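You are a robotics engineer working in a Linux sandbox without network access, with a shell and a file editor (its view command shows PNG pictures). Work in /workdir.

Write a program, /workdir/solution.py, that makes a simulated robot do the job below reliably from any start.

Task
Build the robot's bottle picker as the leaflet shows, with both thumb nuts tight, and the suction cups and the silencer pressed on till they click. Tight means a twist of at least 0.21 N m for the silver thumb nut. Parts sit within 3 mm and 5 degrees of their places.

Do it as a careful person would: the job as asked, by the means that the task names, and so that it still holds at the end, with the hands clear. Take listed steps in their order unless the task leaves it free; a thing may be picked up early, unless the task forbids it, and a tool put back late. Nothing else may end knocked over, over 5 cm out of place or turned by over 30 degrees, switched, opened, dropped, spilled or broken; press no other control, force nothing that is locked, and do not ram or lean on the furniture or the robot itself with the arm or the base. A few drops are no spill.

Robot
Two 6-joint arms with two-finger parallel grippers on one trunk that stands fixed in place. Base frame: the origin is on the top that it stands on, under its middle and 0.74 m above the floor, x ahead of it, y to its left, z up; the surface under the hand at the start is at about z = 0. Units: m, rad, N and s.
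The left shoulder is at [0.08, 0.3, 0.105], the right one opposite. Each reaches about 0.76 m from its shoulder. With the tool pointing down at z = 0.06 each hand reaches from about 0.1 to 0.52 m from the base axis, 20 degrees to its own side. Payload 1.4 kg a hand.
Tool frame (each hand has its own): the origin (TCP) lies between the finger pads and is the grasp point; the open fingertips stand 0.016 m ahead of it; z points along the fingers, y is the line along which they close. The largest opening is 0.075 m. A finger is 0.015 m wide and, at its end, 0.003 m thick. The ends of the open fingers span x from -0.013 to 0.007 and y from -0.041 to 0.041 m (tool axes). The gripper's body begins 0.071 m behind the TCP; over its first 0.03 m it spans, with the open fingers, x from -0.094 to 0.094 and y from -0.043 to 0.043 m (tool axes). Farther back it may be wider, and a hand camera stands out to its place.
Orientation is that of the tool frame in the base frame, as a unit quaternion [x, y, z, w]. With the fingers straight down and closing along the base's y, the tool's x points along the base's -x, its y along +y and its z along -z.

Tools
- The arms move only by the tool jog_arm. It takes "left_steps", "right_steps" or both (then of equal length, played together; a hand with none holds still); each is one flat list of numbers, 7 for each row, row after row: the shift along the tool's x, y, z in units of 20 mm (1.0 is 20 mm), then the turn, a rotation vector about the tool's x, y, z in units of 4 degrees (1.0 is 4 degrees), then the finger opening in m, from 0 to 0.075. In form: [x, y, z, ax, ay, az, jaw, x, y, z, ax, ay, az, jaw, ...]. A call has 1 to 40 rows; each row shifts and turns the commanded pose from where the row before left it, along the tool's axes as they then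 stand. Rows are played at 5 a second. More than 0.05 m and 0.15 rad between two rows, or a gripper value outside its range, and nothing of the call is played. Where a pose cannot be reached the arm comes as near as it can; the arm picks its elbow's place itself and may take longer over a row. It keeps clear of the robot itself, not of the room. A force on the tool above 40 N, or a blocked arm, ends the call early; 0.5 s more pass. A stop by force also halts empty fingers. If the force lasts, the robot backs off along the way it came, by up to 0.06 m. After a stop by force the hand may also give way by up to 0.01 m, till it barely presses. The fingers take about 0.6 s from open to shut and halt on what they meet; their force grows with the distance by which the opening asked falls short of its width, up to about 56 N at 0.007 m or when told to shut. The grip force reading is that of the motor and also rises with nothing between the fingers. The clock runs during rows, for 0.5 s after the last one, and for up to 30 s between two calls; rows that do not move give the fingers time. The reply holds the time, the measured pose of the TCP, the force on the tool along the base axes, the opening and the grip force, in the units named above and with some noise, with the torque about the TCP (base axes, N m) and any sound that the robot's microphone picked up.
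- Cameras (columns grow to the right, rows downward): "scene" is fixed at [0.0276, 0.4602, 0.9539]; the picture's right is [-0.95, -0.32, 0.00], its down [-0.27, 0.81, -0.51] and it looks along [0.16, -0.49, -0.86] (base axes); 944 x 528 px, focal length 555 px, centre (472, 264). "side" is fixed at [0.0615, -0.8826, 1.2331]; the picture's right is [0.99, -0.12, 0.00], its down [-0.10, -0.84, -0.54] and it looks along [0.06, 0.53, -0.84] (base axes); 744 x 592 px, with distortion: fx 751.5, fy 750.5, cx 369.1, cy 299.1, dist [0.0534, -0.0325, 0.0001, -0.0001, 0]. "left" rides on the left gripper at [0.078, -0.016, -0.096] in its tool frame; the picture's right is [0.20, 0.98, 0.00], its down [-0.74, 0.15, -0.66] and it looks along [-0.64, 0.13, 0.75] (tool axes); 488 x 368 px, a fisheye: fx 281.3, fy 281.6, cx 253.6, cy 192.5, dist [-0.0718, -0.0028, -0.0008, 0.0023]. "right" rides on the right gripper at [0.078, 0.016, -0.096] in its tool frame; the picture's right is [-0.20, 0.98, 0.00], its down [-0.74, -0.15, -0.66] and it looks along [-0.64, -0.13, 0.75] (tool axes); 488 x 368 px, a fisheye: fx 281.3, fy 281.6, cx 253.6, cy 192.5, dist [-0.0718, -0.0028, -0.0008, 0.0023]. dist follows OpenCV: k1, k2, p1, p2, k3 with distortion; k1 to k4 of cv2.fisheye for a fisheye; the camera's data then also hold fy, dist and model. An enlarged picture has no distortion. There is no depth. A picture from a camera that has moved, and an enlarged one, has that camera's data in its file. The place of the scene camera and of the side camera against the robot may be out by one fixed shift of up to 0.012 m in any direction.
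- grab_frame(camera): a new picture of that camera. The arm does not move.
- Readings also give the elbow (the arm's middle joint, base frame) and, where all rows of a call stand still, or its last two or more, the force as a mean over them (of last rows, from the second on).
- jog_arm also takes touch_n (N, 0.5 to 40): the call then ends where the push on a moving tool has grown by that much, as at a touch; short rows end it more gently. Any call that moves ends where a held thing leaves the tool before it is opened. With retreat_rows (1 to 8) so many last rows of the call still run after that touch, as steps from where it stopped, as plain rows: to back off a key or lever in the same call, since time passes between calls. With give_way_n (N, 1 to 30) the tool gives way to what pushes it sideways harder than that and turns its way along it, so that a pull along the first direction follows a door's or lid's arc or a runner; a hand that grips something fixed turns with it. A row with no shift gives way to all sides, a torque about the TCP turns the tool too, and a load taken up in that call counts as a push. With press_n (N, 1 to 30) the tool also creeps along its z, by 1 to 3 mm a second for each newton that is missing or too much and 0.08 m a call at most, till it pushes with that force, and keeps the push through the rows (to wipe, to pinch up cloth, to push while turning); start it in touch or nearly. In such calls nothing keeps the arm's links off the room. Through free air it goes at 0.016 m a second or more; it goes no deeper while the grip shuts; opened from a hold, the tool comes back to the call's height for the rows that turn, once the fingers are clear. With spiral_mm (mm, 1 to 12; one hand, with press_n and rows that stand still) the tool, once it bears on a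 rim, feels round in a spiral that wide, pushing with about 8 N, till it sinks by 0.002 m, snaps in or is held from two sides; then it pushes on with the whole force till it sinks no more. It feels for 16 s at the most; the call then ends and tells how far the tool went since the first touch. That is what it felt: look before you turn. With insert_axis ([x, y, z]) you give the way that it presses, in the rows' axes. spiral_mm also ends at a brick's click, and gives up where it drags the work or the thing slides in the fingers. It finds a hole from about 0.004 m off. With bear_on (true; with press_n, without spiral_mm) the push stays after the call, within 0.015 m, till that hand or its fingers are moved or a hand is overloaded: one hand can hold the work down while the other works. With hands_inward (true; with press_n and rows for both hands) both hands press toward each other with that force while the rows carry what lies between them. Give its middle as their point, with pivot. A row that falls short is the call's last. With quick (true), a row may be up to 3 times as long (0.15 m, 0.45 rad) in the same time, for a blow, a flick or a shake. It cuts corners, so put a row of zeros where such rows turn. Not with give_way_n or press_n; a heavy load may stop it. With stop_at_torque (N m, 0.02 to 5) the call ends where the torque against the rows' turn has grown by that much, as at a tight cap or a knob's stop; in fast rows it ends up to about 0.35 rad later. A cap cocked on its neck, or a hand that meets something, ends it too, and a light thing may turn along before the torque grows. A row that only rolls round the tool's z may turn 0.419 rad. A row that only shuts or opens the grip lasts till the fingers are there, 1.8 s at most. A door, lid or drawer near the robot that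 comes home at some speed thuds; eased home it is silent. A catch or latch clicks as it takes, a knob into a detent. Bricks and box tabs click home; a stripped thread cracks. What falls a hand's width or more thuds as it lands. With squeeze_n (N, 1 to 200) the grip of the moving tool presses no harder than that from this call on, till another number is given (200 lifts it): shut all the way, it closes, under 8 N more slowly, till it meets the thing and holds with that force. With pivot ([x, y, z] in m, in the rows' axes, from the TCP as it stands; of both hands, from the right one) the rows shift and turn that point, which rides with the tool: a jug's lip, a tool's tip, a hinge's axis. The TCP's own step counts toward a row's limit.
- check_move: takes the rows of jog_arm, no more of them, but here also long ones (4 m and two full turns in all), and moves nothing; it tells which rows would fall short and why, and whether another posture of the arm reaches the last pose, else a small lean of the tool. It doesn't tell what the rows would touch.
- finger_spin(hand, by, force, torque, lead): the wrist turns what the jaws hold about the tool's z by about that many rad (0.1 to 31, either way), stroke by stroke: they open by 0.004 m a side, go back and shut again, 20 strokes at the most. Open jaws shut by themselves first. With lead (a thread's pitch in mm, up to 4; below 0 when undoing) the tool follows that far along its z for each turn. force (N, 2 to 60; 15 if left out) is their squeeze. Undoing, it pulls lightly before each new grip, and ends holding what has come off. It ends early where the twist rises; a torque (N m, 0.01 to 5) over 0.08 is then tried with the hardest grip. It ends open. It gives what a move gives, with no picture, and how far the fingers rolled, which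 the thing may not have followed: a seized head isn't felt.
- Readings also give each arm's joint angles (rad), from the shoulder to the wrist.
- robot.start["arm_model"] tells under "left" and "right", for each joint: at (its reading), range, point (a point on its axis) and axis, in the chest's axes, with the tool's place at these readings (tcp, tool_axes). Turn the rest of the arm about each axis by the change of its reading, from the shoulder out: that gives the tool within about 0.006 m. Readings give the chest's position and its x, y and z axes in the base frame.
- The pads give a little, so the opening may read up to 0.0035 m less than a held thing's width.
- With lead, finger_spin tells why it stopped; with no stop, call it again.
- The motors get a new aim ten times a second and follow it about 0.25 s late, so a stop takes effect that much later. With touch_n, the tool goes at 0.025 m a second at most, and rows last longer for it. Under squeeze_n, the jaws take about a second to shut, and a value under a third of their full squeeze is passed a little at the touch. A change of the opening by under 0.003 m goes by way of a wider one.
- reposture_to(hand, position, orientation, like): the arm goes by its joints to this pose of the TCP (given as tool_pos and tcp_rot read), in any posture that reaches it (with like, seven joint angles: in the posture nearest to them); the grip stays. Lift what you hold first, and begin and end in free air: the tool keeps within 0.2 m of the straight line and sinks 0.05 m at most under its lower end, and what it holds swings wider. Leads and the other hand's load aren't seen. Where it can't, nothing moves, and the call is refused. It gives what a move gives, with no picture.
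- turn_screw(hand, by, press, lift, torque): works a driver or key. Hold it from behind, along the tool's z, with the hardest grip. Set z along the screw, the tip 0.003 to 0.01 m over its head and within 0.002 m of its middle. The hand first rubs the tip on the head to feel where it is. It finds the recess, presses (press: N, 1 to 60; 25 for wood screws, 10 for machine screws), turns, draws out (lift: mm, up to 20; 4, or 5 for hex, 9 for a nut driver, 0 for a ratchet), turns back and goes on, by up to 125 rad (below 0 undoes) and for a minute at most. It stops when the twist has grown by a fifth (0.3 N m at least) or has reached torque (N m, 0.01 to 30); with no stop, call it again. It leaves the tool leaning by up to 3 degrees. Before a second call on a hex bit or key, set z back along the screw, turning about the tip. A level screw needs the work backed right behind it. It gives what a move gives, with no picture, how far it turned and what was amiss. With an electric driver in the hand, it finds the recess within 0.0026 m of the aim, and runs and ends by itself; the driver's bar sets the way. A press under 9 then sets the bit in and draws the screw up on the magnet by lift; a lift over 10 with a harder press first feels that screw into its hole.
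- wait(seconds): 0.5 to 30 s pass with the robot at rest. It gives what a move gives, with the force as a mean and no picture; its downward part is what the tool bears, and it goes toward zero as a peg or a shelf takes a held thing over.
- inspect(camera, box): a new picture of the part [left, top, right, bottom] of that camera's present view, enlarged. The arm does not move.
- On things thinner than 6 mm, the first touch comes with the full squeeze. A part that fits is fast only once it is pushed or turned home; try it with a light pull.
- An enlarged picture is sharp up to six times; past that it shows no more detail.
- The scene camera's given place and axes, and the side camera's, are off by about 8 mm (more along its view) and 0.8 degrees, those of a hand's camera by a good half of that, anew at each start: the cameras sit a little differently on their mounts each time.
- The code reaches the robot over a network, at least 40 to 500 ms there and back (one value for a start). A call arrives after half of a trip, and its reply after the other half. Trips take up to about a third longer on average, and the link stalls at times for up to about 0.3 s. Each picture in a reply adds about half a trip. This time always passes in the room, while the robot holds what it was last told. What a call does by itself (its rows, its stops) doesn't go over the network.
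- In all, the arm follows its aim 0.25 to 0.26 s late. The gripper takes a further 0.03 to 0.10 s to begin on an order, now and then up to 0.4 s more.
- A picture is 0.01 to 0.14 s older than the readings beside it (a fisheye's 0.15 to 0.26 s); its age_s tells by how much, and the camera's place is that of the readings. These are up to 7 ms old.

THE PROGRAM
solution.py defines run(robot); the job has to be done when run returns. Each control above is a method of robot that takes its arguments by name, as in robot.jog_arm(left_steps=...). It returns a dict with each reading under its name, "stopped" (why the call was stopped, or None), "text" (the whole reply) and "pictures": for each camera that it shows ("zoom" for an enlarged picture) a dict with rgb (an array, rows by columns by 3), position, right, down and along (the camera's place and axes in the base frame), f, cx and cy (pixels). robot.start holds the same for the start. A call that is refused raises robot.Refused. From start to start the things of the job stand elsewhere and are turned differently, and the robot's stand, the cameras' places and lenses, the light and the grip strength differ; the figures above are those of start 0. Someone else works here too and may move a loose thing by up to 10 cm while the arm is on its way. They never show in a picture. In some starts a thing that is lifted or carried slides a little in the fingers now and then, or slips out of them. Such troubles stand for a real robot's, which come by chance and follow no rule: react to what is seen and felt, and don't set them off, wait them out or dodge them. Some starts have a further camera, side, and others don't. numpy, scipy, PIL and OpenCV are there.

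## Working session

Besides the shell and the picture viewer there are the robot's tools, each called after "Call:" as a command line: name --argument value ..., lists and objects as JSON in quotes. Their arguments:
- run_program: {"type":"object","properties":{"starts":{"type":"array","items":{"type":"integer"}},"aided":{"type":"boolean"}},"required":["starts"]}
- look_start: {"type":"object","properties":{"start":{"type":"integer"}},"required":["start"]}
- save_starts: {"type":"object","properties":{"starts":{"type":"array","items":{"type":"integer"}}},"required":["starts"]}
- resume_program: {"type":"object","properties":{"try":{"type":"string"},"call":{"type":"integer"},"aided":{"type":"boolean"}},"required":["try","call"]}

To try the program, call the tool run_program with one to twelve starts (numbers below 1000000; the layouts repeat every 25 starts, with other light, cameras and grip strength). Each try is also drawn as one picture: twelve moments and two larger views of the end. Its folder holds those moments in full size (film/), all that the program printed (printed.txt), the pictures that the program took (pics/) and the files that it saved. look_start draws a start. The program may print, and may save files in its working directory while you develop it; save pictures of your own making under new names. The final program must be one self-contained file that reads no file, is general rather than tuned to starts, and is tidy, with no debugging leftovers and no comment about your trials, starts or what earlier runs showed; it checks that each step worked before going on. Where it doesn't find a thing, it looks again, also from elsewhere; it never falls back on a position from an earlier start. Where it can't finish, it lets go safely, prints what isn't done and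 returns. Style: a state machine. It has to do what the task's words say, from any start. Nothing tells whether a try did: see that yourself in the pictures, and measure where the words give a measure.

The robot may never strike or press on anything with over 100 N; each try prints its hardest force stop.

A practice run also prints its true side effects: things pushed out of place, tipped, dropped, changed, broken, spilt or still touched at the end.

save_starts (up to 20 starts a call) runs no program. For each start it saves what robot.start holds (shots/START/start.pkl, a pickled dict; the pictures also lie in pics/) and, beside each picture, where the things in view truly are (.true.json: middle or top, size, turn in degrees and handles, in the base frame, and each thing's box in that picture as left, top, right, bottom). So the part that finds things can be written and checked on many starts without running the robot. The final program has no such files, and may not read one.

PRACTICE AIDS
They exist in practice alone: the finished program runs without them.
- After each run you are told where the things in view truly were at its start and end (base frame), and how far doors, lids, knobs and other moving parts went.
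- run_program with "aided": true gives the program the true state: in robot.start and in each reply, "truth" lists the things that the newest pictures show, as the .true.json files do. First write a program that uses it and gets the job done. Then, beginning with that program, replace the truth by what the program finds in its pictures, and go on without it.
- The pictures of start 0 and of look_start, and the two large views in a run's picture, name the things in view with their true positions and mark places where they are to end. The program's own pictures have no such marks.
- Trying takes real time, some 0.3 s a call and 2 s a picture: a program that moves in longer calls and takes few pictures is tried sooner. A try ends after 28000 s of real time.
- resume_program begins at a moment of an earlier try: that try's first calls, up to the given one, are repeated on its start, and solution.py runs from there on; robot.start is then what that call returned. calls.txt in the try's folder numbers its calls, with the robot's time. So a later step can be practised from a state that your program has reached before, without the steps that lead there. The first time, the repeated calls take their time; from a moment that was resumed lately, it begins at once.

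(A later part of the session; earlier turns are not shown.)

Call:
run_program --starts '[40014,41023,42024,43001,44003,45006,46009,47010,48012,49017,50019,51020]'

```text
start 40014: the program ran to its end; ended at 1070 s after 485 calls; force stops 0; side effects: none; picture: runs/037_start40014/film.png
truly, at the start (base frame, m): cup stem middle [0.437, 0.588, 0.027], turned -67.0 degrees; cup stem middle [0.127, 0.164, 0.027], turned 133.0 degrees; cup stem middle [0.451, 0.345, 0.027], turned 133.0 degrees; cup stem middle [0.501, 0.319, 0.027], turned 62.0 degrees; cup stem middle [0.156, 0.39, 0.027], turned -57.0 degrees; cup stem middle [0.297, 0.343, 0.027], turned -170.0 degrees; keeper plate middle [0.229, 0.147, 0.016], turned -89.0 degrees; suction cup middle [0.513, -0.247, 0.014], turned -100.0 degrees; suction cup middle [0.197, -0.254, 0.014], turned 15.0 degrees; suction cup middle [0.119, 0.078, 0.014], turned -63.0 degrees; suction cup middle [0.441, -0.033, 0.014], turned -156.0 degrees; suction cup middle [0.117, -0.1, 0.014], turned 66.0 degrees; suction cup middle [0.408, -0.108, 0.014], turned -35.0 degrees; silver thumb nut middle [0.403, 0.285, 0.008], turned 54.0 degrees; silver thumb nut middle [0.295, -0.17, 0.008], turned 153.0 degrees; exhaust silencer middle [0.263, 0.413, 0.009], turned -33.0 degrees
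truly, at the end (base frame, m): cup stem middle [0.335, 0.226, 0.059], turned 128.0 degrees; cup stem middle [0.335, 0.025, 0.059], turned 13.0 degrees; cup stem middle [0.335, 0.125, 0.059], turned -1.0 degrees; cup stem middle [0.335, 0.075, 0.059], turned -58.0 degrees; cup stem middle [0.335, 0.175, 0.059], turned -72.0 degrees; cup stem middle [0.335, 0.276, 0.059], turned -155.0 degrees; keeper plate middle [0.335, 0.15, 0.053], turned -90.0 degrees; suction cup middle [0.335, 0.125, 0.091], turned -69.0 degrees; suction cup middle [0.335, 0.025, 0.091], turned -120.0 degrees; suction cup middle [0.335, 0.276, 0.091], turned -62.0 degrees; suction cup middle [0.335, 0.175, 0.091], turned 55.0 degrees; suction cup middle [0.335, 0.226, 0.091], turned 97.0 degrees; suction cup middle [0.335, 0.075, 0.091], turned 9.0 degrees; silver thumb nut middle [0.335, 0.325, 0.065], turned 19.0 degrees; silver thumb nut middle [0.335, -0.025, 0.065], turned 91.0 degrees; exhaust silencer middle [0.395, 0.15, 0.06], turned 153.0 degrees
The thumb nut at y = 175 mm is tight at 0.39 N m.
The thumb nut at y = -175 mm is tight at 0.36 N m.
The bottle picker is built.

start 41023: the program ran to its end; ended at 1042 s after 501 calls; force stops 0; side effects: none; picture: runs/037_start41023/film.png
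truly, at the start (base frame, m): cup stem middle [0.163, 0.545, 0.009], turned 80.0 degrees; cup stem middle [0.435, 0.573, 0.027], turned 70.0 degrees; cup stem middle [0.443, 0.356, 0.027], turned 22.0 degrees; cup stem middle [0.332, 0.36, 0.026], turned 168.0 degrees; cup stem middle [0.12, 0.178, 0.027], turned -107.0 degrees; cup stem middle [0.511, 0.53, 0.027], turned 71.0 degrees; keeper plate middle [0.23, 0.15, 0.016], turned -90.0 degrees; suction cup middle [0.336, -0.187, 0.014], turned 99.0 degrees; suction cup middle [0.445, 0.12, 0.014], turned -42.0 degrees; suction cup middle [0.417, -0.059, 0.014], turned -13.0 degrees; suction cup middle [0.097, -0.037, 0.014], turned 108.0 degrees; suction cup middle [0.167, -0.197, 0.014], turned -98.0 degrees; suction cup middle [0.299, -0.116, 0.014], turned 168.0 degrees; silver thumb nut middle [0.147, 0.599, 0.008], turned 142.0 degrees; silver thumb nut middle [0.436, 0.025, 0.008], turned -92.0 degrees; exhaust silencer middle [0.148, 0.433, 0.026], turned 100.0 degrees
truly, at the end (base frame, m): cup stem middle [0.335, 0.025, 0.059], turned 44.0 degrees; cup stem middle [0.335, 0.275, 0.059], turned -64.0 degrees; cup stem middle [0.335, 0.225, 0.059], turned -67.0 degrees; cup stem middle [0.335, 0.075, 0.059], turned -60.0 degrees; cup stem middle [0.335, 0.175, 0.059], turned -121.0 degrees; cup stem middle [0.335, 0.125, 0.059], turned 11.0 degrees; keeper plate middle [0.335, 0.15, 0.053], turned -90.0 degrees; suction cup middle [0.335, 0.075, 0.091], turned -156.0 degrees; suction cup middle [0.335, 0.275, 0.091], turned -57.0 degrees; suction cup middle [0.335, 0.175, 0.091], turned 17.0 degrees; suction cup middle [0.335, 0.225, 0.091], turned 108.0 degrees; suction cup middle [0.335, 0.025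, 0.091], turned -126.0 degrees; suction cup middle [0.335, 0.125, 0.091], turned -162.0 degrees; silver thumb nut middle [0.335, 0.325, 0.065], turned -10.0 degrees; silver thumb nut middle [0.335, -0.025, 0.065], turned -50.0 degrees; exhaust silencer middle [0.395, 0.15, 0.06], turned -9.0 degrees
The thumb nut at y = 175 mm is tight at 0.38 N m.
The thumb nut at y = -175 mm is tight at 0.38 N m.
align: the silencer slipped out of the left hand
The bottle picker is built.

start 42024: the program ran to its end; ended at 1034 s after 449 calls; force stops 0; side effects: none; picture: runs/037_start42024/film.png
truly, at the start (base frame, m): cup stem middle [0.402, 0.073, 0.027], turned -55.0 degrees; cup stem middle [0.166, 0.223, 0.027], turned -124.0 degrees; cup stem middle [0.161, -0.106, 0.027], turned 30.0 degrees; cup stem middle [0.141, 0.043, 0.027], turned -118.0 degrees; cup stem middle [0.408, -0.079, 0.027], turned -131.0 degrees; cup stem middle [0.296, -0.015, 0.027], turned 59.0 degrees; keeper plate middle [0.23, -0.15, 0.016], turned -90.0 degrees; suction cup middle [0.128, -0.591, 0.014], turned 120.0 degrees; suction cup middle [0.26, -0.385, 0.014], turned 108.0 degrees; suction cup middle [0.362, -0.6, 0.014], turned 14.0 degrees; suction cup middle [0.36, -0.458, 0.014], turned 158.0 degrees; suction cup middle [0.164, -0.512, 0.014], turned 170.0 degrees; suction cup middle [0.302, -0.536, 0.014], turned -88.0 degrees; silver thumb nut middle [0.106, -0.075, 0.008], turned -17.0 degrees; silver thumb nut middle [0.363, -0.368, 0.008], turned -6.0 degrees; exhaust silencer middle [0.371, -0.026, 0.026], turned -98.0 degrees
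truly, at the end (base frame, m): cup stem middle [0.335, -0.075, 0.059], turned -115.0 degrees; cup stem middle [0.335, -0.025, 0.059], turned 176.0 degrees; cup stem middle [0.335, -0.175, 0.059], turned -14.0 degrees; cup stem middle [0.335, -0.125, 0.059], turned -162.0 degrees; cup stem middle [0.335, -0.276, 0.059], turned -162.0 degrees; cup stem middle [0.335, -0.226, 0.059], turned -90.0 degrees; keeper plate middle [0.335, -0.151, 0.053], turned -90.0 degrees; suction cup middle [0.335, -0.276, 0.091], turned -91.0 degrees; suction cup middle [0.335, -0.025, 0.091], turned -73.0 degrees; suction cup middle [0.335, -0.125, 0.091], turned -151.0 degrees; suction cup middle [0.335, -0.075, 0.091], turned -51.0 degrees; suction cup middle [0.335, -0.175, 0.091], turned -55.0 degrees; suction cup middle [0.335, -0.226, 0.091], turned 33.0 degrees; silver thumb nut middle [0.335, 0.025, 0.065], turned -63.0 degrees; silver thumb nut middle [0.335, -0.325, 0.065], turned -55.0 degrees; exhaust silencer middle [0.395, -0.15, 0.06], turned -68.0 degrees
The thumb nut at y = -175 mm is tight at 0.38 N m.
fetch: the thumb nut is not where it was
The thumb nut at y = 175 mm is tight at 0.37 N m.
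The bottle picker is built.

start 43001: the program ran to its end; ended at 982 s after 445 calls; force stops 0; side effects: none; picture: runs/037_start43001/film.png
truly, at the start (base frame, m): cup stem middle [0.443, 0.08, 0.027], turned 155.0 degrees; cup stem middle [0.105, 0.092, 0.027], turned -144.0 degrees; cup stem middle [0.127, 0.167, 0.027], turned 67.0 degrees; cup stem middle [0.227, 0.255, 0.027], turned 61.0 degrees; cup stem middle [0.234, 0.332, 0.027], turned -103.0 degrees; cup stem middle [0.116, 0.005, 0.027], turned -144.0 degrees; keeper plate middle [0.23, -0.15, 0.016], turned -90.0 degrees; suction cup middle [0.115, -0.611, 0.014], turned -103.0 degrees; suction cup middle [0.201, -0.392, 0.014], turned 110.0 degrees; suction cup middle [0.431, -0.591, 0.014], turned -113.0 degrees; suction cup middle [0.434, -0.22, 0.014], turned 91.0 degrees; suction cup middle [0.315, -0.626, 0.014], turned 157.0 degrees; suction cup middle [0.41, -0.447, 0.014], turned -140.0 degrees; silver thumb nut middle [0.398, -0.02, 0.008], turned 92.0 degrees; silver thumb nut middle [0.438, -0.344, 0.008], turned 111.0 degrees; exhaust silencer middle [0.179, -0.187, 0.026], turned 21.0 degrees
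truly, at the end (base frame, m): cup stem middle [0.335, -0.125, 0.059], turned 126.0 degrees; cup stem middle [0.335, -0.225, 0.059], turned 96.0 degrees; cup stem middle [0.335, -0.175, 0.059], turned 97.0 degrees; cup stem middle [0.335, -0.075, 0.059], turned -29.0 degrees; cup stem middle [0.335, -0.024, 0.059], turned -13.0 degrees; cup stem middle [0.335, -0.275, 0.059], turned 170.0 degrees; keeper plate middle [0.335, -0.15, 0.053], turned -90.0 degrees; suction cup middle [0.335, -0.275, 0.091], turned -88.0 degrees; suction cup middle [0.335, -0.075, 0.091], turned -160.0 degrees; suction cup middle [0.335, -0.125, 0.091], turned 141.0 degrees; suction cup middle [0.335, -0.024, 0.091], turned -74.0 degrees; suction cup middle [0.335, -0.225, 0.091], turned -8.0 degrees; suction cup middle [0.335, -0.175, 0.091], turned -34.0 degrees; silver thumb nut middle [0.335, -0.325, 0.065], turned 44.0 degrees; silver thumb nut middle [0.335, 0.025, 0.065], turned -133.0 degrees; exhaust silencer middle [0.395, -0.15, 0.06], turned -25.0 degrees
The thumb nut at y = -175 mm is tight at 0.39 N m.
The thumb nut at y = 175 mm is tight at 0.38 N m.
The bottle picker is built.

start 44003: the program ran to its end; ended at 1315 s after 611 calls; force stops 0; side effects: none; picture: runs/037_start44003/film.png
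truly, at the start (base frame, m): cup stem middle [0.166, 0.075, 0.009], turned 73.0 degrees; cup stem middle [0.364, -0.093, 0.027], turned 3.0 degrees; cup stem middle [0.475, 0.127, 0.027], turned 49.0 degrees; cup stem middle [0.392, -0.195, 0.027], turned -148.0 degrees; cup stem middle [-0.004, -0.129, 0.027], turned 67.0 degrees; keeper plate middle [0.18, -0.2, 0.016], turned -90.0 degrees; suction cup middle [0.393, -0.699, 0.014], turned 180.0 degrees; suction cup middle [0.005, -0.43, 0.014], turned -104.0 degrees; suction cup middle [0.341, -0.359, 0.014], turned 62.0 degrees; suction cup middle [0.384, -0.431, 0.014], turned 19.0 degrees; suction cup middle [0.093, -0.55, 0.014], turned 140.0 degrees; suction cup middle [0.394, -0.511, 0.014], turned -62.0 degrees; silver thumb nut middle [0.008, 0.1, 0.008], turned 112.0 degrees; silver thumb nut middle [0.203, -0.439, 0.008], turned -60.0 degrees; exhaust silencer middle [0.404, 0.142, 0.026], turned 95.0 degrees; leaflet middle [0.552, -0.209, 0.133], turned -92.0 degrees
truly, at the end (base frame, m): cup stem middle [0.285, -0.125, 0.059], turned 71.0 degrees; cup stem middle [0.285, -0.175, 0.059], turned 71.0 degrees; cup stem middle [0.285, -0.276, 0.059], turned -28.0 degrees; cup stem middle [0.285, -0.075, 0.059], turned 169.0 degrees; cup stem middle [0.285, -0.326, 0.059], turned -148.0 degrees; cup stem middle [0.285, -0.225, 0.059], turned 81.0 degrees; keeper plate middle [0.285, -0.201, 0.053], turned -90.0 degrees; suction cup middle [0.285, -0.075, 0.091], turned -76.0 degrees; suction cup middle [0.285, -0.175, 0.091], turned 137.0 degrees; suction cup middle [0.285, -0.326, 0.091], turned 1.0 degrees; suction cup middle [0.285, -0.225, 0.091], turned -176.0 degrees; suction cup middle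 [0.285, -0.125, 0.091], turned 11.0 degrees; suction cup middle [0.285, -0.276, 0.091], turned -50.0 degrees; silver thumb nut middle [0.285, -0.025, 0.065], turned -41.0 degrees; silver thumb nut middle [0.285, -0.375, 0.065], turned -94.0 degrees; exhaust silencer middle [0.345, -0.2, 0.06], turned 110.0 degrees
fetch: the fingers did not get down to the cup stem
fetch: the fingers did not get down to the cup stem
seat: the cup stem at y = 25 mm does not go down
align: the cup stem slipped out of the right hand
The thumb nut at y = -175 mm is tight at 0.41 N m.
The thumb nut at y = 175 mm is tight at 0.38 N m.
align: the suction cup slipped out of the right hand
fetch: the suction cup is not where it was
align: the suction cup slipped out of the right hand
The bottle picker is built.

start 45006: the program ran to its end; ended at 1058 s after 568 calls; force stops 0; side effects: none; picture: runs/037_start45006/film.png
truly, at the start (base frame, m): cup stem middle [0.089, 0.448, 0.027], turned 8.0 degrees; cup stem middle [0.4, 0.455, 0.027], turned -169.0 degrees; cup stem middle [0.452, -0.01, 0.027], turned -76.0 degrees; cup stem middle [0.294, 0.223, 0.027], turned 53.0 degrees; cup stem middle [0.394, 0.151, 0.027], turned 112.0 degrees; cup stem middle [0.425, 0.367, 0.027], turned 33.0 degrees; keeper plate middle [0.23, 0.05, 0.016], turned -90.0 degrees; suction cup middle [0.385, -0.122, 0.014], turned -55.0 degrees; suction cup middle [0.368, -0.459, 0.014], turned -6.0 degrees; suction cup middle [0.104, -0.139, 0.014], turned 21.0 degrees; suction cup middle [0.388, -0.317, 0.014], turned -126.0 degrees; suction cup middle [0.249, -0.299, 0.014], turned 43.0 degrees; suction cup middle [0.293, -0.23, 0.014], turned -5.0 degrees; silver thumb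 nut middle [0.169, 0.252, 0.008], turned -132.0 degrees; silver thumb nut middle [0.46, -0.4, 0.008], turned -58.0 degrees; exhaust silencer middle [0.168, 0.075, 0.026], turned 135.0 degrees
truly, at the end (base frame, m): cup stem middle [0.335, 0.075, 0.059], turned -171.0 degrees; cup stem middle [0.335, 0.125, 0.059], turned 145.0 degrees; cup stem middle [0.335, -0.076, 0.059], turned 29.0 degrees; cup stem middle [0.335, -0.025, 0.059], turned 9.0 degrees; cup stem middle [0.335, 0.175, 0.059], turned 112.0 degrees; cup stem middle [0.335, 0.025, 0.059], turned -27.0 degrees; keeper plate middle [0.335, 0.05, 0.053], turned -90.0 degrees; suction cup middle [0.335, -0.076, 0.091], turned 49.0 degrees; suction cup middle [0.335, -0.025, 0.091], turned 147.0 degrees; suction cup middle [0.335, 0.175, 0.091], turned 36.0 degrees; suction cup middle [0.335, 0.025, 0.091], turned 174.0 degrees; suction cup middle [0.335, 0.075, 0.091], turned 75.0 degrees; suction cup middle [0.335, 0.125, 0.091], turned 69.0 degrees; silver thumb nut middle [0.335, 0.225, 0.065], turned -150.0 degrees; silver thumb nut middle [0.335, -0.125, 0.065], turned -107.0 degrees; exhaust silencer middle [0.395, 0.05, 0.06], turned 75.0 degrees
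align: the keeper plate slipped out of the left hand
The thumb nut at y = -175 mm is tight at 0.39 N m.
The thumb nut at y = 175 mm is tight at 0.41 N m.
fetch: the suction cup is not where it was
fetch: the fingers did not get down to the suction cup
fetch: the fingers did not get down to the suction cup
The bottle picker is built.

start 46009: the program ran to its end; ended at 1140 s after 472 calls; force stops 0; side effects: none; picture: runs/037_start46009/film.png
truly, at the start (base frame, m): cup stem middle [0.465, 0.354, 0.027], turned 22.0 degrees; cup stem middle [0.152, 0.096, 0.027], turned 13.0 degrees; cup stem middle [0.414, 0.036, 0.027], turned 172.0 degrees; cup stem middle [0.096, 0.152, 0.027], turned -154.0 degrees; cup stem middle [0.214, 0.337, 0.009], turned 84.0 degrees; cup stem middle [0.184, 0.015, 0.027], turned 86.0 degrees; keeper plate middle [0.23, -0.05, 0.016], turned -90.0 degrees; suction cup middle [0.358, -0.354, 0.014], turned -166.0 degrees; suction cup middle [0.323, -0.275, 0.014], turned 7.0 degrees; suction cup middle [0.177, -0.379, 0.014], turned 94.0 degrees; suction cup middle [0.381, -0.173, 0.014], turned 81.0 degrees; suction cup middle [0.346, -0.458, 0.014], turned -57.0 degrees; suction cup middle [0.422, -0.303, 0.014], turned 2.0 degrees; silver thumb nut middle [0.482, 0.288, 0.008], turned 87.0 degrees; silver thumb nut middle [0.158, -0.321, 0.008], turned 14.0 degrees; exhaust silencer middle [0.437, 0.157, 0.026], turned 0.0 degrees
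truly, at the end (base frame, m): cup stem middle [0.335, 0.076, 0.059], turned 37.0 degrees; cup stem middle [0.335, 0.025, 0.059], turned -48.0 degrees; cup stem middle [0.335, -0.075, 0.059], turned -37.0 degrees; cup stem middle [0.335, -0.025, 0.059], turned 177.0 degrees; cup stem middle [0.335, -0.125, 0.059], turned -112.0 degrees; cup stem middle [0.335, -0.175, 0.059], turned -63.0 degrees; keeper plate middle [0.335, -0.05, 0.053], turned -90.0 degrees; suction cup middle [0.335, -0.025, 0.091], turned -92.0 degrees; suction cup middle [0.335, 0.076, 0.091], turned 37.0 degrees; suction cup middle [0.335, -0.075, 0.091], turned 170.0 degrees; suction cup middle [0.335, -0.175, 0.091], turned 157.0 degrees; suction cup middle [0.335, -0.125, 0.091], turned 47.0 degrees; suction cup middle [0.335, 0.025, 0.091], turned 2.0 degrees; silver thumb nut middle [0.335, 0.125, 0.065], turned -36.0 degrees; silver thumb nut middle [0.335, -0.225, 0.065], turned -108.0 degrees; exhaust silencer middle [0.395, -0.05, 0.06], turned -15.0 degrees
The thumb nut at y = 175 mm is tight at 0.37 N m.
The thumb nut at y = -175 mm is tight at 0.37 N m.
The bottle picker is built.

start 47010: the program ran to its end; ended at 1146 s after 446 calls; force stops 0; side effects: none; picture: runs/037_start47010/film.png
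truly, at the start (base frame, m): cup stem middle [0.451, -0.118, 0.027], turned -162.0 degrees; cup stem middle [0.294, 0.302, 0.009], turned 38.0 degrees; cup stem middle [0.443, 0.252, 0.027], turned -168.0 degrees; cup stem middle [0.092, 0.091, 0.027], turned 134.0 degrees; cup stem middle [0.253, 0.286, 0.027], turned -88.0 degrees; cup stem middle [0.438, 0.054, 0.027], turned 70.0 degrees; keeper plate middle [0.23, -0.15, 0.016], turned -90.0 degrees; suction cup middle [0.561, -0.577, 0.014], turned 140.0 degrees; suction cup middle [0.425, -0.455, 0.014], turned 178.0 degrees; suction cup middle [0.126, -0.489, 0.014], turned 54.0 degrees; suction cup middle [0.357, -0.424, 0.014], turned 84.0 degrees; suction cup middle [0.241, -0.41, 0.014], turned -22.0 degrees; suction cup middle [0.32, -0.571, 0.014], turned -92.0 degrees; silver thumb nut middle [0.508, 0.2, 0.008], turned -98.0 degrees; silver thumb nut middle [0.127, -0.152, 0.008], turned -134.0 degrees; exhaust silencer middle [0.411, 0.189, 0.026], turned 74.0 degrees
truly, at the end (base frame, m): cup stem middle [0.335, -0.225, 0.059], turned 124.0 degrees; cup stem middle [0.335, -0.125, 0.059], turned 115.0 degrees; cup stem middle [0.335, -0.075, 0.059], turned 42.0 degrees; cup stem middle [0.335, -0.275, 0.059], turned 14.0 degrees; cup stem middle [0.335, -0.024, 0.059], turned 122.0 degrees; cup stem middle [0.335, -0.175, 0.059], turned -95.0 degrees; keeper plate middle [0.335, -0.151, 0.053], turned -90.0 degrees; suction cup middle [0.335, -0.024, 0.091], turned -131.0 degrees; suction cup middle [0.335, -0.125, 0.091], turned -77.0 degrees; suction cup middle [0.335, -0.225, 0.091], turned -157.0 degrees; suction cup middle [0.335, -0.075, 0.091], turned -157.0 degrees; suction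 cup middle [0.335, -0.175, 0.091], turned 82.0 degrees; suction cup middle [0.335, -0.275, 0.091], turned 28.0 degrees; silver thumb nut middle [0.335, 0.025, 0.065], turned 49.0 degrees; silver thumb nut middle [0.335, -0.325, 0.065], turned 132.0 degrees; exhaust silencer middle [0.395, -0.15, 0.06], turned 44.0 degrees
fetch: the thumb nut is not where it was
The thumb nut at y = -175 mm is tight at 0.39 N m.
The thumb nut at y = 175 mm is tight at 0.39 N m.
The bottle picker is built.

start 48012: the program ran to its end; ended at 1010 s after 445 calls; force stops 0; side effects: none; picture: runs/037_start48012/film.png
truly, at the start (base frame, m): cup stem middle [0.268, 0.678, 0.027], turned -63.0 degrees; cup stem middle [0.113, 0.549, 0.027], turned -80.0 degrees; cup stem middle [0.402, 0.512, 0.027], turned -171.0 degrees; cup stem middle [0.178, 0.691, 0.027], turned 84.0 degrees; cup stem middle [0.451, 0.472, 0.027], turned 5.0 degrees; cup stem middle [0.436, 0.308, 0.027], turned 98.0 degrees; keeper plate middle [0.23, 0.25, 0.016], turned -90.0 degrees; suction cup middle [0.447, 0.169, 0.014], turned 174.0 degrees; suction cup middle [0.115, -0.151, 0.014], turned 127.0 degrees; suction cup middle [0.414, 0.05, 0.014], turned 169.0 degrees; suction cup middle [0.228, -0.155, 0.014], turned -138.0 degrees; suction cup middle [0.489, 0.036, 0.014], turned -161.0 degrees; suction cup middle [0.386, -0.165, 0.014], turned 118.0 degrees; silver thumb nut middle [0.175, 0.277, 0.008], turned 98.0 degrees; silver thumb nut middle [0.247, -0.029, 0.008], turned 99.0 degrees; exhaust silencer middle [0.185, 0.525, 0.026], turned -160.0 degrees
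truly, at the end (base frame, m): cup stem middle [0.335, 0.275, 0.059], turned 177.0 degrees; cup stem middle [0.335, 0.325, 0.059], turned -155.0 degrees; cup stem middle [0.335, 0.174, 0.059], turned 159.0 degrees; cup stem middle [0.335, 0.376, 0.059], turned 24.0 degrees; cup stem middle [0.335, 0.225, 0.059], turned 65.0 degrees; cup stem middle [0.335, 0.125, 0.059], turned 7.0 degrees; keeper plate middle [0.335, 0.25, 0.053], turned -90.0 degrees; suction cup middle [0.335, 0.376, 0.091], turned -5.0 degrees; suction cup middle [0.335, 0.225, 0.091], turned 36.0 degrees; suction cup middle [0.335, 0.325, 0.091], turned 94.0 degrees; suction cup middle [0.335, 0.275, 0.091], turned -34.0 degrees; suction cup middle [0.335, 0.174, 0.091], turned -132.0 degrees; suction cup middle [0.335, 0.125, 0.091], turned 179.0 degrees; silver thumb nut middle [0.335, 0.075, 0.065], turned -71.0 degrees; silver thumb nut middle [0.335, 0.425, 0.065], turned 96.0 degrees; exhaust silencer middle [0.395, 0.25, 0.06], turned 125.0 degrees
The thumb nut at y = 175 mm is tight at 0.40 N m.
fetch: the fingers did not get down to the thumb nut
The thumb nut at y = -175 mm is tight at 0.36 N m.
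fetch: the suction cup is not where it was
The bottle picker is built.

start 49017: the program ran to its end; ended at 967 s after 452 calls; force stops 0; side effects: none; picture: runs/037_start49017/film.png
truly, at the start (base frame, m): cup stem middle [0.176, 0.16, 0.027], turned -142.0 degrees; cup stem middle [0.143, 0.29, 0.027], turned 10.0 degrees; cup stem middle [0.409, 0.112, 0.027], turned -106.0 degrees; cup stem middle [0.388, 0.211, 0.027], turned 63.0 degrees; cup stem middle [0.194, 0.275, 0.027], turned 34.0 degrees; cup stem middle [0.241, 0.305, 0.027], turned 111.0 degrees; keeper plate middle [0.23, 0.05, 0.016], turned -90.0 degrees; suction cup middle [0.303, -0.296, 0.014], turned -142.0 degrees; suction cup middle [0.157, -0.14, 0.014], turned 31.0 degrees; suction cup middle [0.198, -0.45, 0.014], turned 94.0 degrees; suction cup middle [0.414, -0.017, 0.014], turned 85.0 degrees; suction cup middle [0.387, -0.238, 0.014], turned 79.0 degrees; suction cup middle [0.4, -0.391, 0.014], turned 171.0 degrees; silver thumb nut middle [0.572, 0.399, 0.008], turned 124.0 degrees; silver thumb nut middle [0.409, -0.133, 0.008], turned -51.0 degrees; exhaust silencer middle [0.494, 0.327, 0.026], turned 29.0 degrees
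truly, at the end (base frame, m): cup stem middle [0.335, -0.025, 0.059], turned -82.0 degrees; cup stem middle [0.335, -0.075, 0.059], turned -84.0 degrees; cup stem middle [0.335, 0.125, 0.059], turned -135.0 degrees; cup stem middle [0.335, 0.176, 0.059], turned 49.0 degrees; cup stem middle [0.335, 0.025, 0.059], turned 139.0 degrees; cup stem middle [0.335, 0.075, 0.059], turned 80.0 degrees; keeper plate middle [0.335, 0.05, 0.053], turned -90.0 degrees; suction cup middle [0.335, 0.025, 0.091], turned 158.0 degrees; suction cup middle [0.335, 0.176, 0.091], turned -73.0 degrees; suction cup middle [0.335, -0.075, 0.091], turned -109.0 degrees; suction cup middle [0.335, 0.125, 0.091], turned 84.0 degrees; suction cup middle [0.335, 0.075, 0.091], turned 139.0 degrees; suction cup middle [0.335, -0.025, 0.091], turned -54.0 degrees; silver thumb nut middle [0.335, 0.225, 0.065], turned -13.0 degrees; silver thumb nut middle [0.335, -0.125, 0.065], turned -128.0 degrees; exhaust silencer middle [0.395, 0.05, 0.06], turned 45.0 degrees
The thumb nut at y = -175 mm is tight at 0.40 N m.
The thumb nut at y = 175 mm is tight at 0.38 N m.
fetch: the fingers did not get down to the suction cup
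The bottle picker is built.

start 50019: the program ran to its end; ended at 1262 s after 557 calls; force stops 0; side effects: none; picture: runs/037_start50019/film.png
truly, at the start (base frame, m): cup stem middle [0.438, -0.097, 0.027], turned 30.0 degrees; cup stem middle [0.209, 0.257, 0.027], turned -119.0 degrees; cup stem middle [0.084, -0.067, 0.027], turned -56.0 degrees; cup stem middle [0.404, 0.249, 0.027], turned 136.0 degrees; cup stem middle [0.503, 0.08, 0.027], turned 10.0 degrees; cup stem middle [0.373, -0.028, 0.027], turned -123.0 degrees; keeper plate middle [0.233, -0.15, 0.016], turned -89.0 degrees; suction cup middle [0.159, -0.393, 0.014], turned -107.0 degrees; suction cup middle [0.379, -0.566, 0.014], turned -145.0 degrees; suction cup middle [0.302, -0.417, 0.014], turned -84.0 degrees; suction cup middle [0.479, -0.541, 0.014], turned 5.0 degrees; suction cup middle [0.383, -0.322, 0.014], turned 105.0 degrees; suction cup middle [0.424, -0.397, 0.014], turned 132.0 degrees; silver thumb nut middle [0.444, 0.059, 0.008], turned 14.0 degrees; silver thumb nut middle [0.148, -0.312, 0.008], turned 47.0 degrees; exhaust silencer middle [0.357, 0.353, 0.026], turned 137.0 degrees
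truly, at the end (base frame, m): cup stem middle [0.335, -0.175, 0.059], turned -29.0 degrees; cup stem middle [0.335, -0.075, 0.059], turned 150.0 degrees; cup stem middle [0.335, -0.225, 0.059], turned -57.0 degrees; cup stem middle [0.335, -0.024, 0.059], turned -165.0 degrees; cup stem middle [0.335, -0.125, 0.059], turned -35.0 degrees; cup stem middle [0.335, -0.275, 0.059], turned -123.0 degrees; keeper plate middle [0.334, -0.151, 0.053], turned -90.0 degrees; suction cup middle [0.335, -0.024, 0.091], turned -17.0 degrees; suction cup middle [0.335, -0.225, 0.091], turned -26.0 degrees; suction cup middle [0.335, -0.175, 0.091], turned 21.0 degrees; suction cup middle [0.335, -0.075, 0.091], turned -113.0 degrees; suction cup middle [0.335, -0.275, 0.091], turned 180.0 degrees; suction cup middle [0.335, -0.125, 0.091], turned -93.0 degrees; silver thumb nut middle [0.335, 0.025, 0.065], turned 161.0 degrees; silver thumb nut middle [0.335, -0.325, 0.065], turned -125.0 degrees; exhaust silencer middle [0.395, -0.15, 0.06], turned 92.0 degrees
The thumb nut at y = 175 mm is tight at 0.37 N m.
align: the thumb nut slipped out of the right hand
align: the thumb nut slipped out of the right hand
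The thumb nut at y = -175 mm is tight at 0.38 N m.
The bottle picker is built.

start 51020: the program ran to its end; ended at 972 s after 423 calls; force stops 0; side effects: none; picture: runs/037_start51020/film.png
truly, at the start (base frame, m): cup stem middle [0.517, 0.598, 0.027], turned 35.0 degrees; cup stem middle [0.338, 0.71, 0.027], turned 145.0 degrees; cup stem middle [0.239, 0.669, 0.027], turned 145.0 degrees; cup stem middle [0.384, 0.466, 0.027], turned 74.0 degrees; cup stem middle [0.469, 0.457, 0.027], turned 21.0 degrees; cup stem middle [0.147, 0.302, 0.027], turned 16.0 degrees; keeper plate middle [0.23, 0.25, 0.016], turned -90.0 degrees; suction cup middle [0.117, 0.001, 0.014], turned -7.0 degrees; suction cup middle [0.338, 0.001, 0.014], turned 157.0 degrees; suction cup middle [0.126, 0.195, 0.014], turned 128.0 degrees; suction cup middle [0.507, -0.229, 0.014], turned -4.0 degrees; suction cup middle [0.221, -0.061, 0.014], turned 2.0 degrees; suction cup middle [0.285, -0.232, 0.014], turned 104.0 degrees; silver thumb nut middle [0.12, 0.443, 0.008], turned -32.0 degrees; silver thumb nut middle [0.451, 0.113, 0.008], turned 86.0 degrees; exhaust silencer middle [0.451, 0.376, 0.026], turned 172.0 degrees
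truly, at the end (base frame, m): cup stem middle [0.335, 0.175, 0.059], turned -25.0 degrees; cup stem middle [0.335, 0.225, 0.059], turned 70.0 degrees; cup stem middle [0.335, 0.375, 0.059], turned 10.0 degrees; cup stem middle [0.335, 0.325, 0.059], turned -1.0 degrees; cup stem middle [0.335, 0.275, 0.059], turned -83.0 degrees; cup stem middle [0.335, 0.125, 0.059], turned -56.0 degrees; keeper plate middle [0.334, 0.25, 0.053], turned -90.0 degrees; suction cup middle [0.335, 0.225, 0.091], turned -22.0 degrees; suction cup middle [0.335, 0.325, 0.091], turned -158.0 degrees; suction cup middle [0.335, 0.275, 0.091], turned 53.0 degrees; suction cup middle [0.335, 0.125, 0.091], turned 27.0 degrees; suction cup middle [0.335, 0.375, 0.091], turned 137.0 degrees; suction cup middle [0.335, 0.175, 0.091], turned 179.0 degrees; silver thumb nut middle [0.335, 0.425, 0.065], turned -110.0 degrees; silver thumb nut middle [0.335, 0.075, 0.065], turned -113.0 degrees; exhaust silencer middle [0.395, 0.25, 0.06], turned 83.0 degrees
The thumb nut at y = 175 mm is tight at 0.37 N m.
The thumb nut at y = -175 mm is tight at 0.37 N m.
The bottle picker is built.
```

```bash
cd /workdir; cmp solution.py runs/037_start51020/solution.py && echo "solution.py is the file that ran"; cat runs/037_*/printed.txt | sed 's/at y = -\?[0-9]* mm//; s/at 0\.[0-9]* N m//' | sort | uniq -c; grep -ho "0\.[0-9]* N m" runs/037_*/printed.txt | sort | sed -n '1p;$p'; ls runs/037_start44003/film
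python3 - <<'E'
import glob
from PIL import Image, ImageDraw
ds=sorted(glob.glob('/workdir/runs/037_*'));W,H=533,300
S=Image.new('RGB',(W*3,H*4))
for i,d in enumerate(ds):
    im=Image.open(d+'/film.png').convert('RGB').crop((0,620,640,980)).resize((W,H));S.paste(im,(i%3*W,i//3*H));ImageDraw.Draw(S).text((i%3*W+4,i//3*H+4),d[-5:],fill=(255,255,0))
S.save('/tmp/s3.png')
E
```

```text
solution.py is the file that ran
     12 The bottle picker is built.
     24 The thumb nut  is tight .
      1 align: the cup stem slipped out of the right hand
      1 align: the keeper plate slipped out of the left hand
      1 align: the silencer slipped out of the left hand
      2 align: the suction cup slipped out of the right hand
      2 align: the thumb nut slipped out of the right hand
      2 fetch: the fingers did not get down to the cup stem
      3 fetch: the fingers did not get down to the suction cup
      1 fetch: the fingers did not get down to the thumb nut
      3 fetch: the suction cup is not where it was
      2 fetch: the thumb nut is not where it was
      1 seat: the cup stem  does not go down
0.36 N m
0.41 N m
00_0s.png
01_43s.png
02_81s.png
03_150s.png
04_209s.png
05_293s.png
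06_452s.png
07_637s.png
08_841s.png
09_996s.png
10_1169s.png
11_1315s.png
```

View /tmp/s3.png

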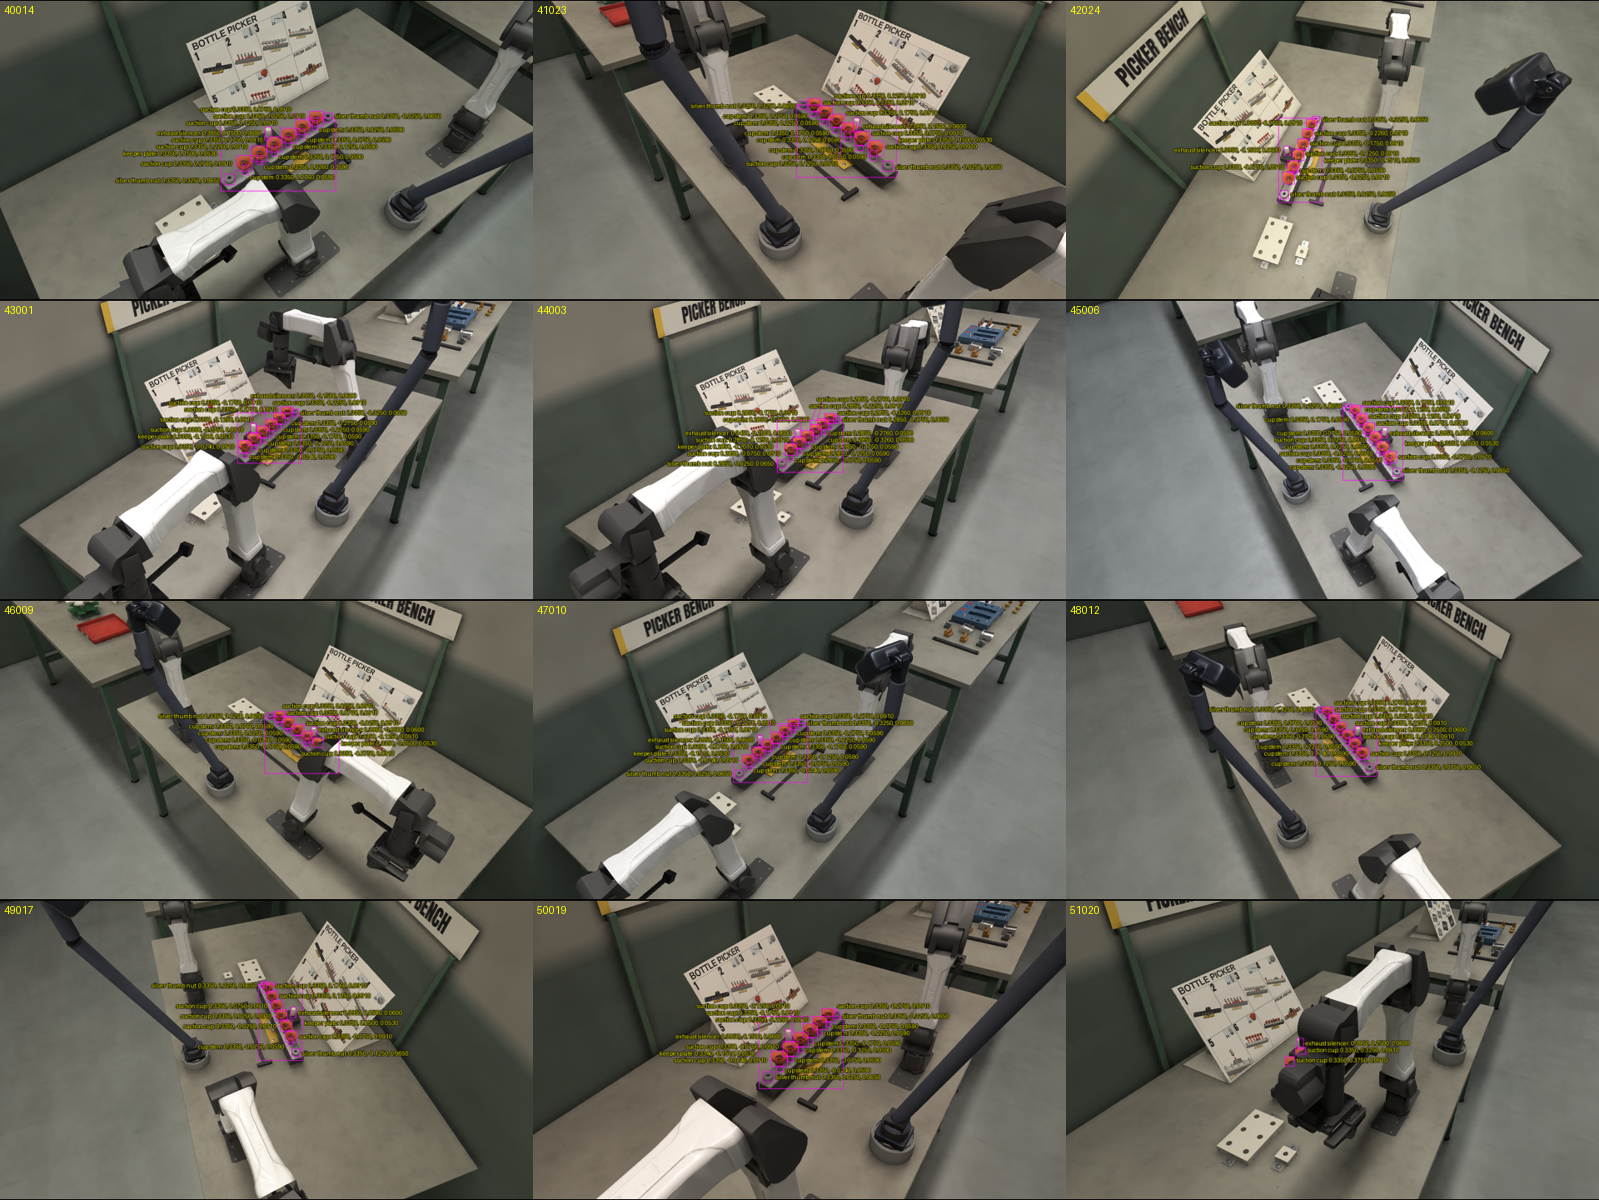

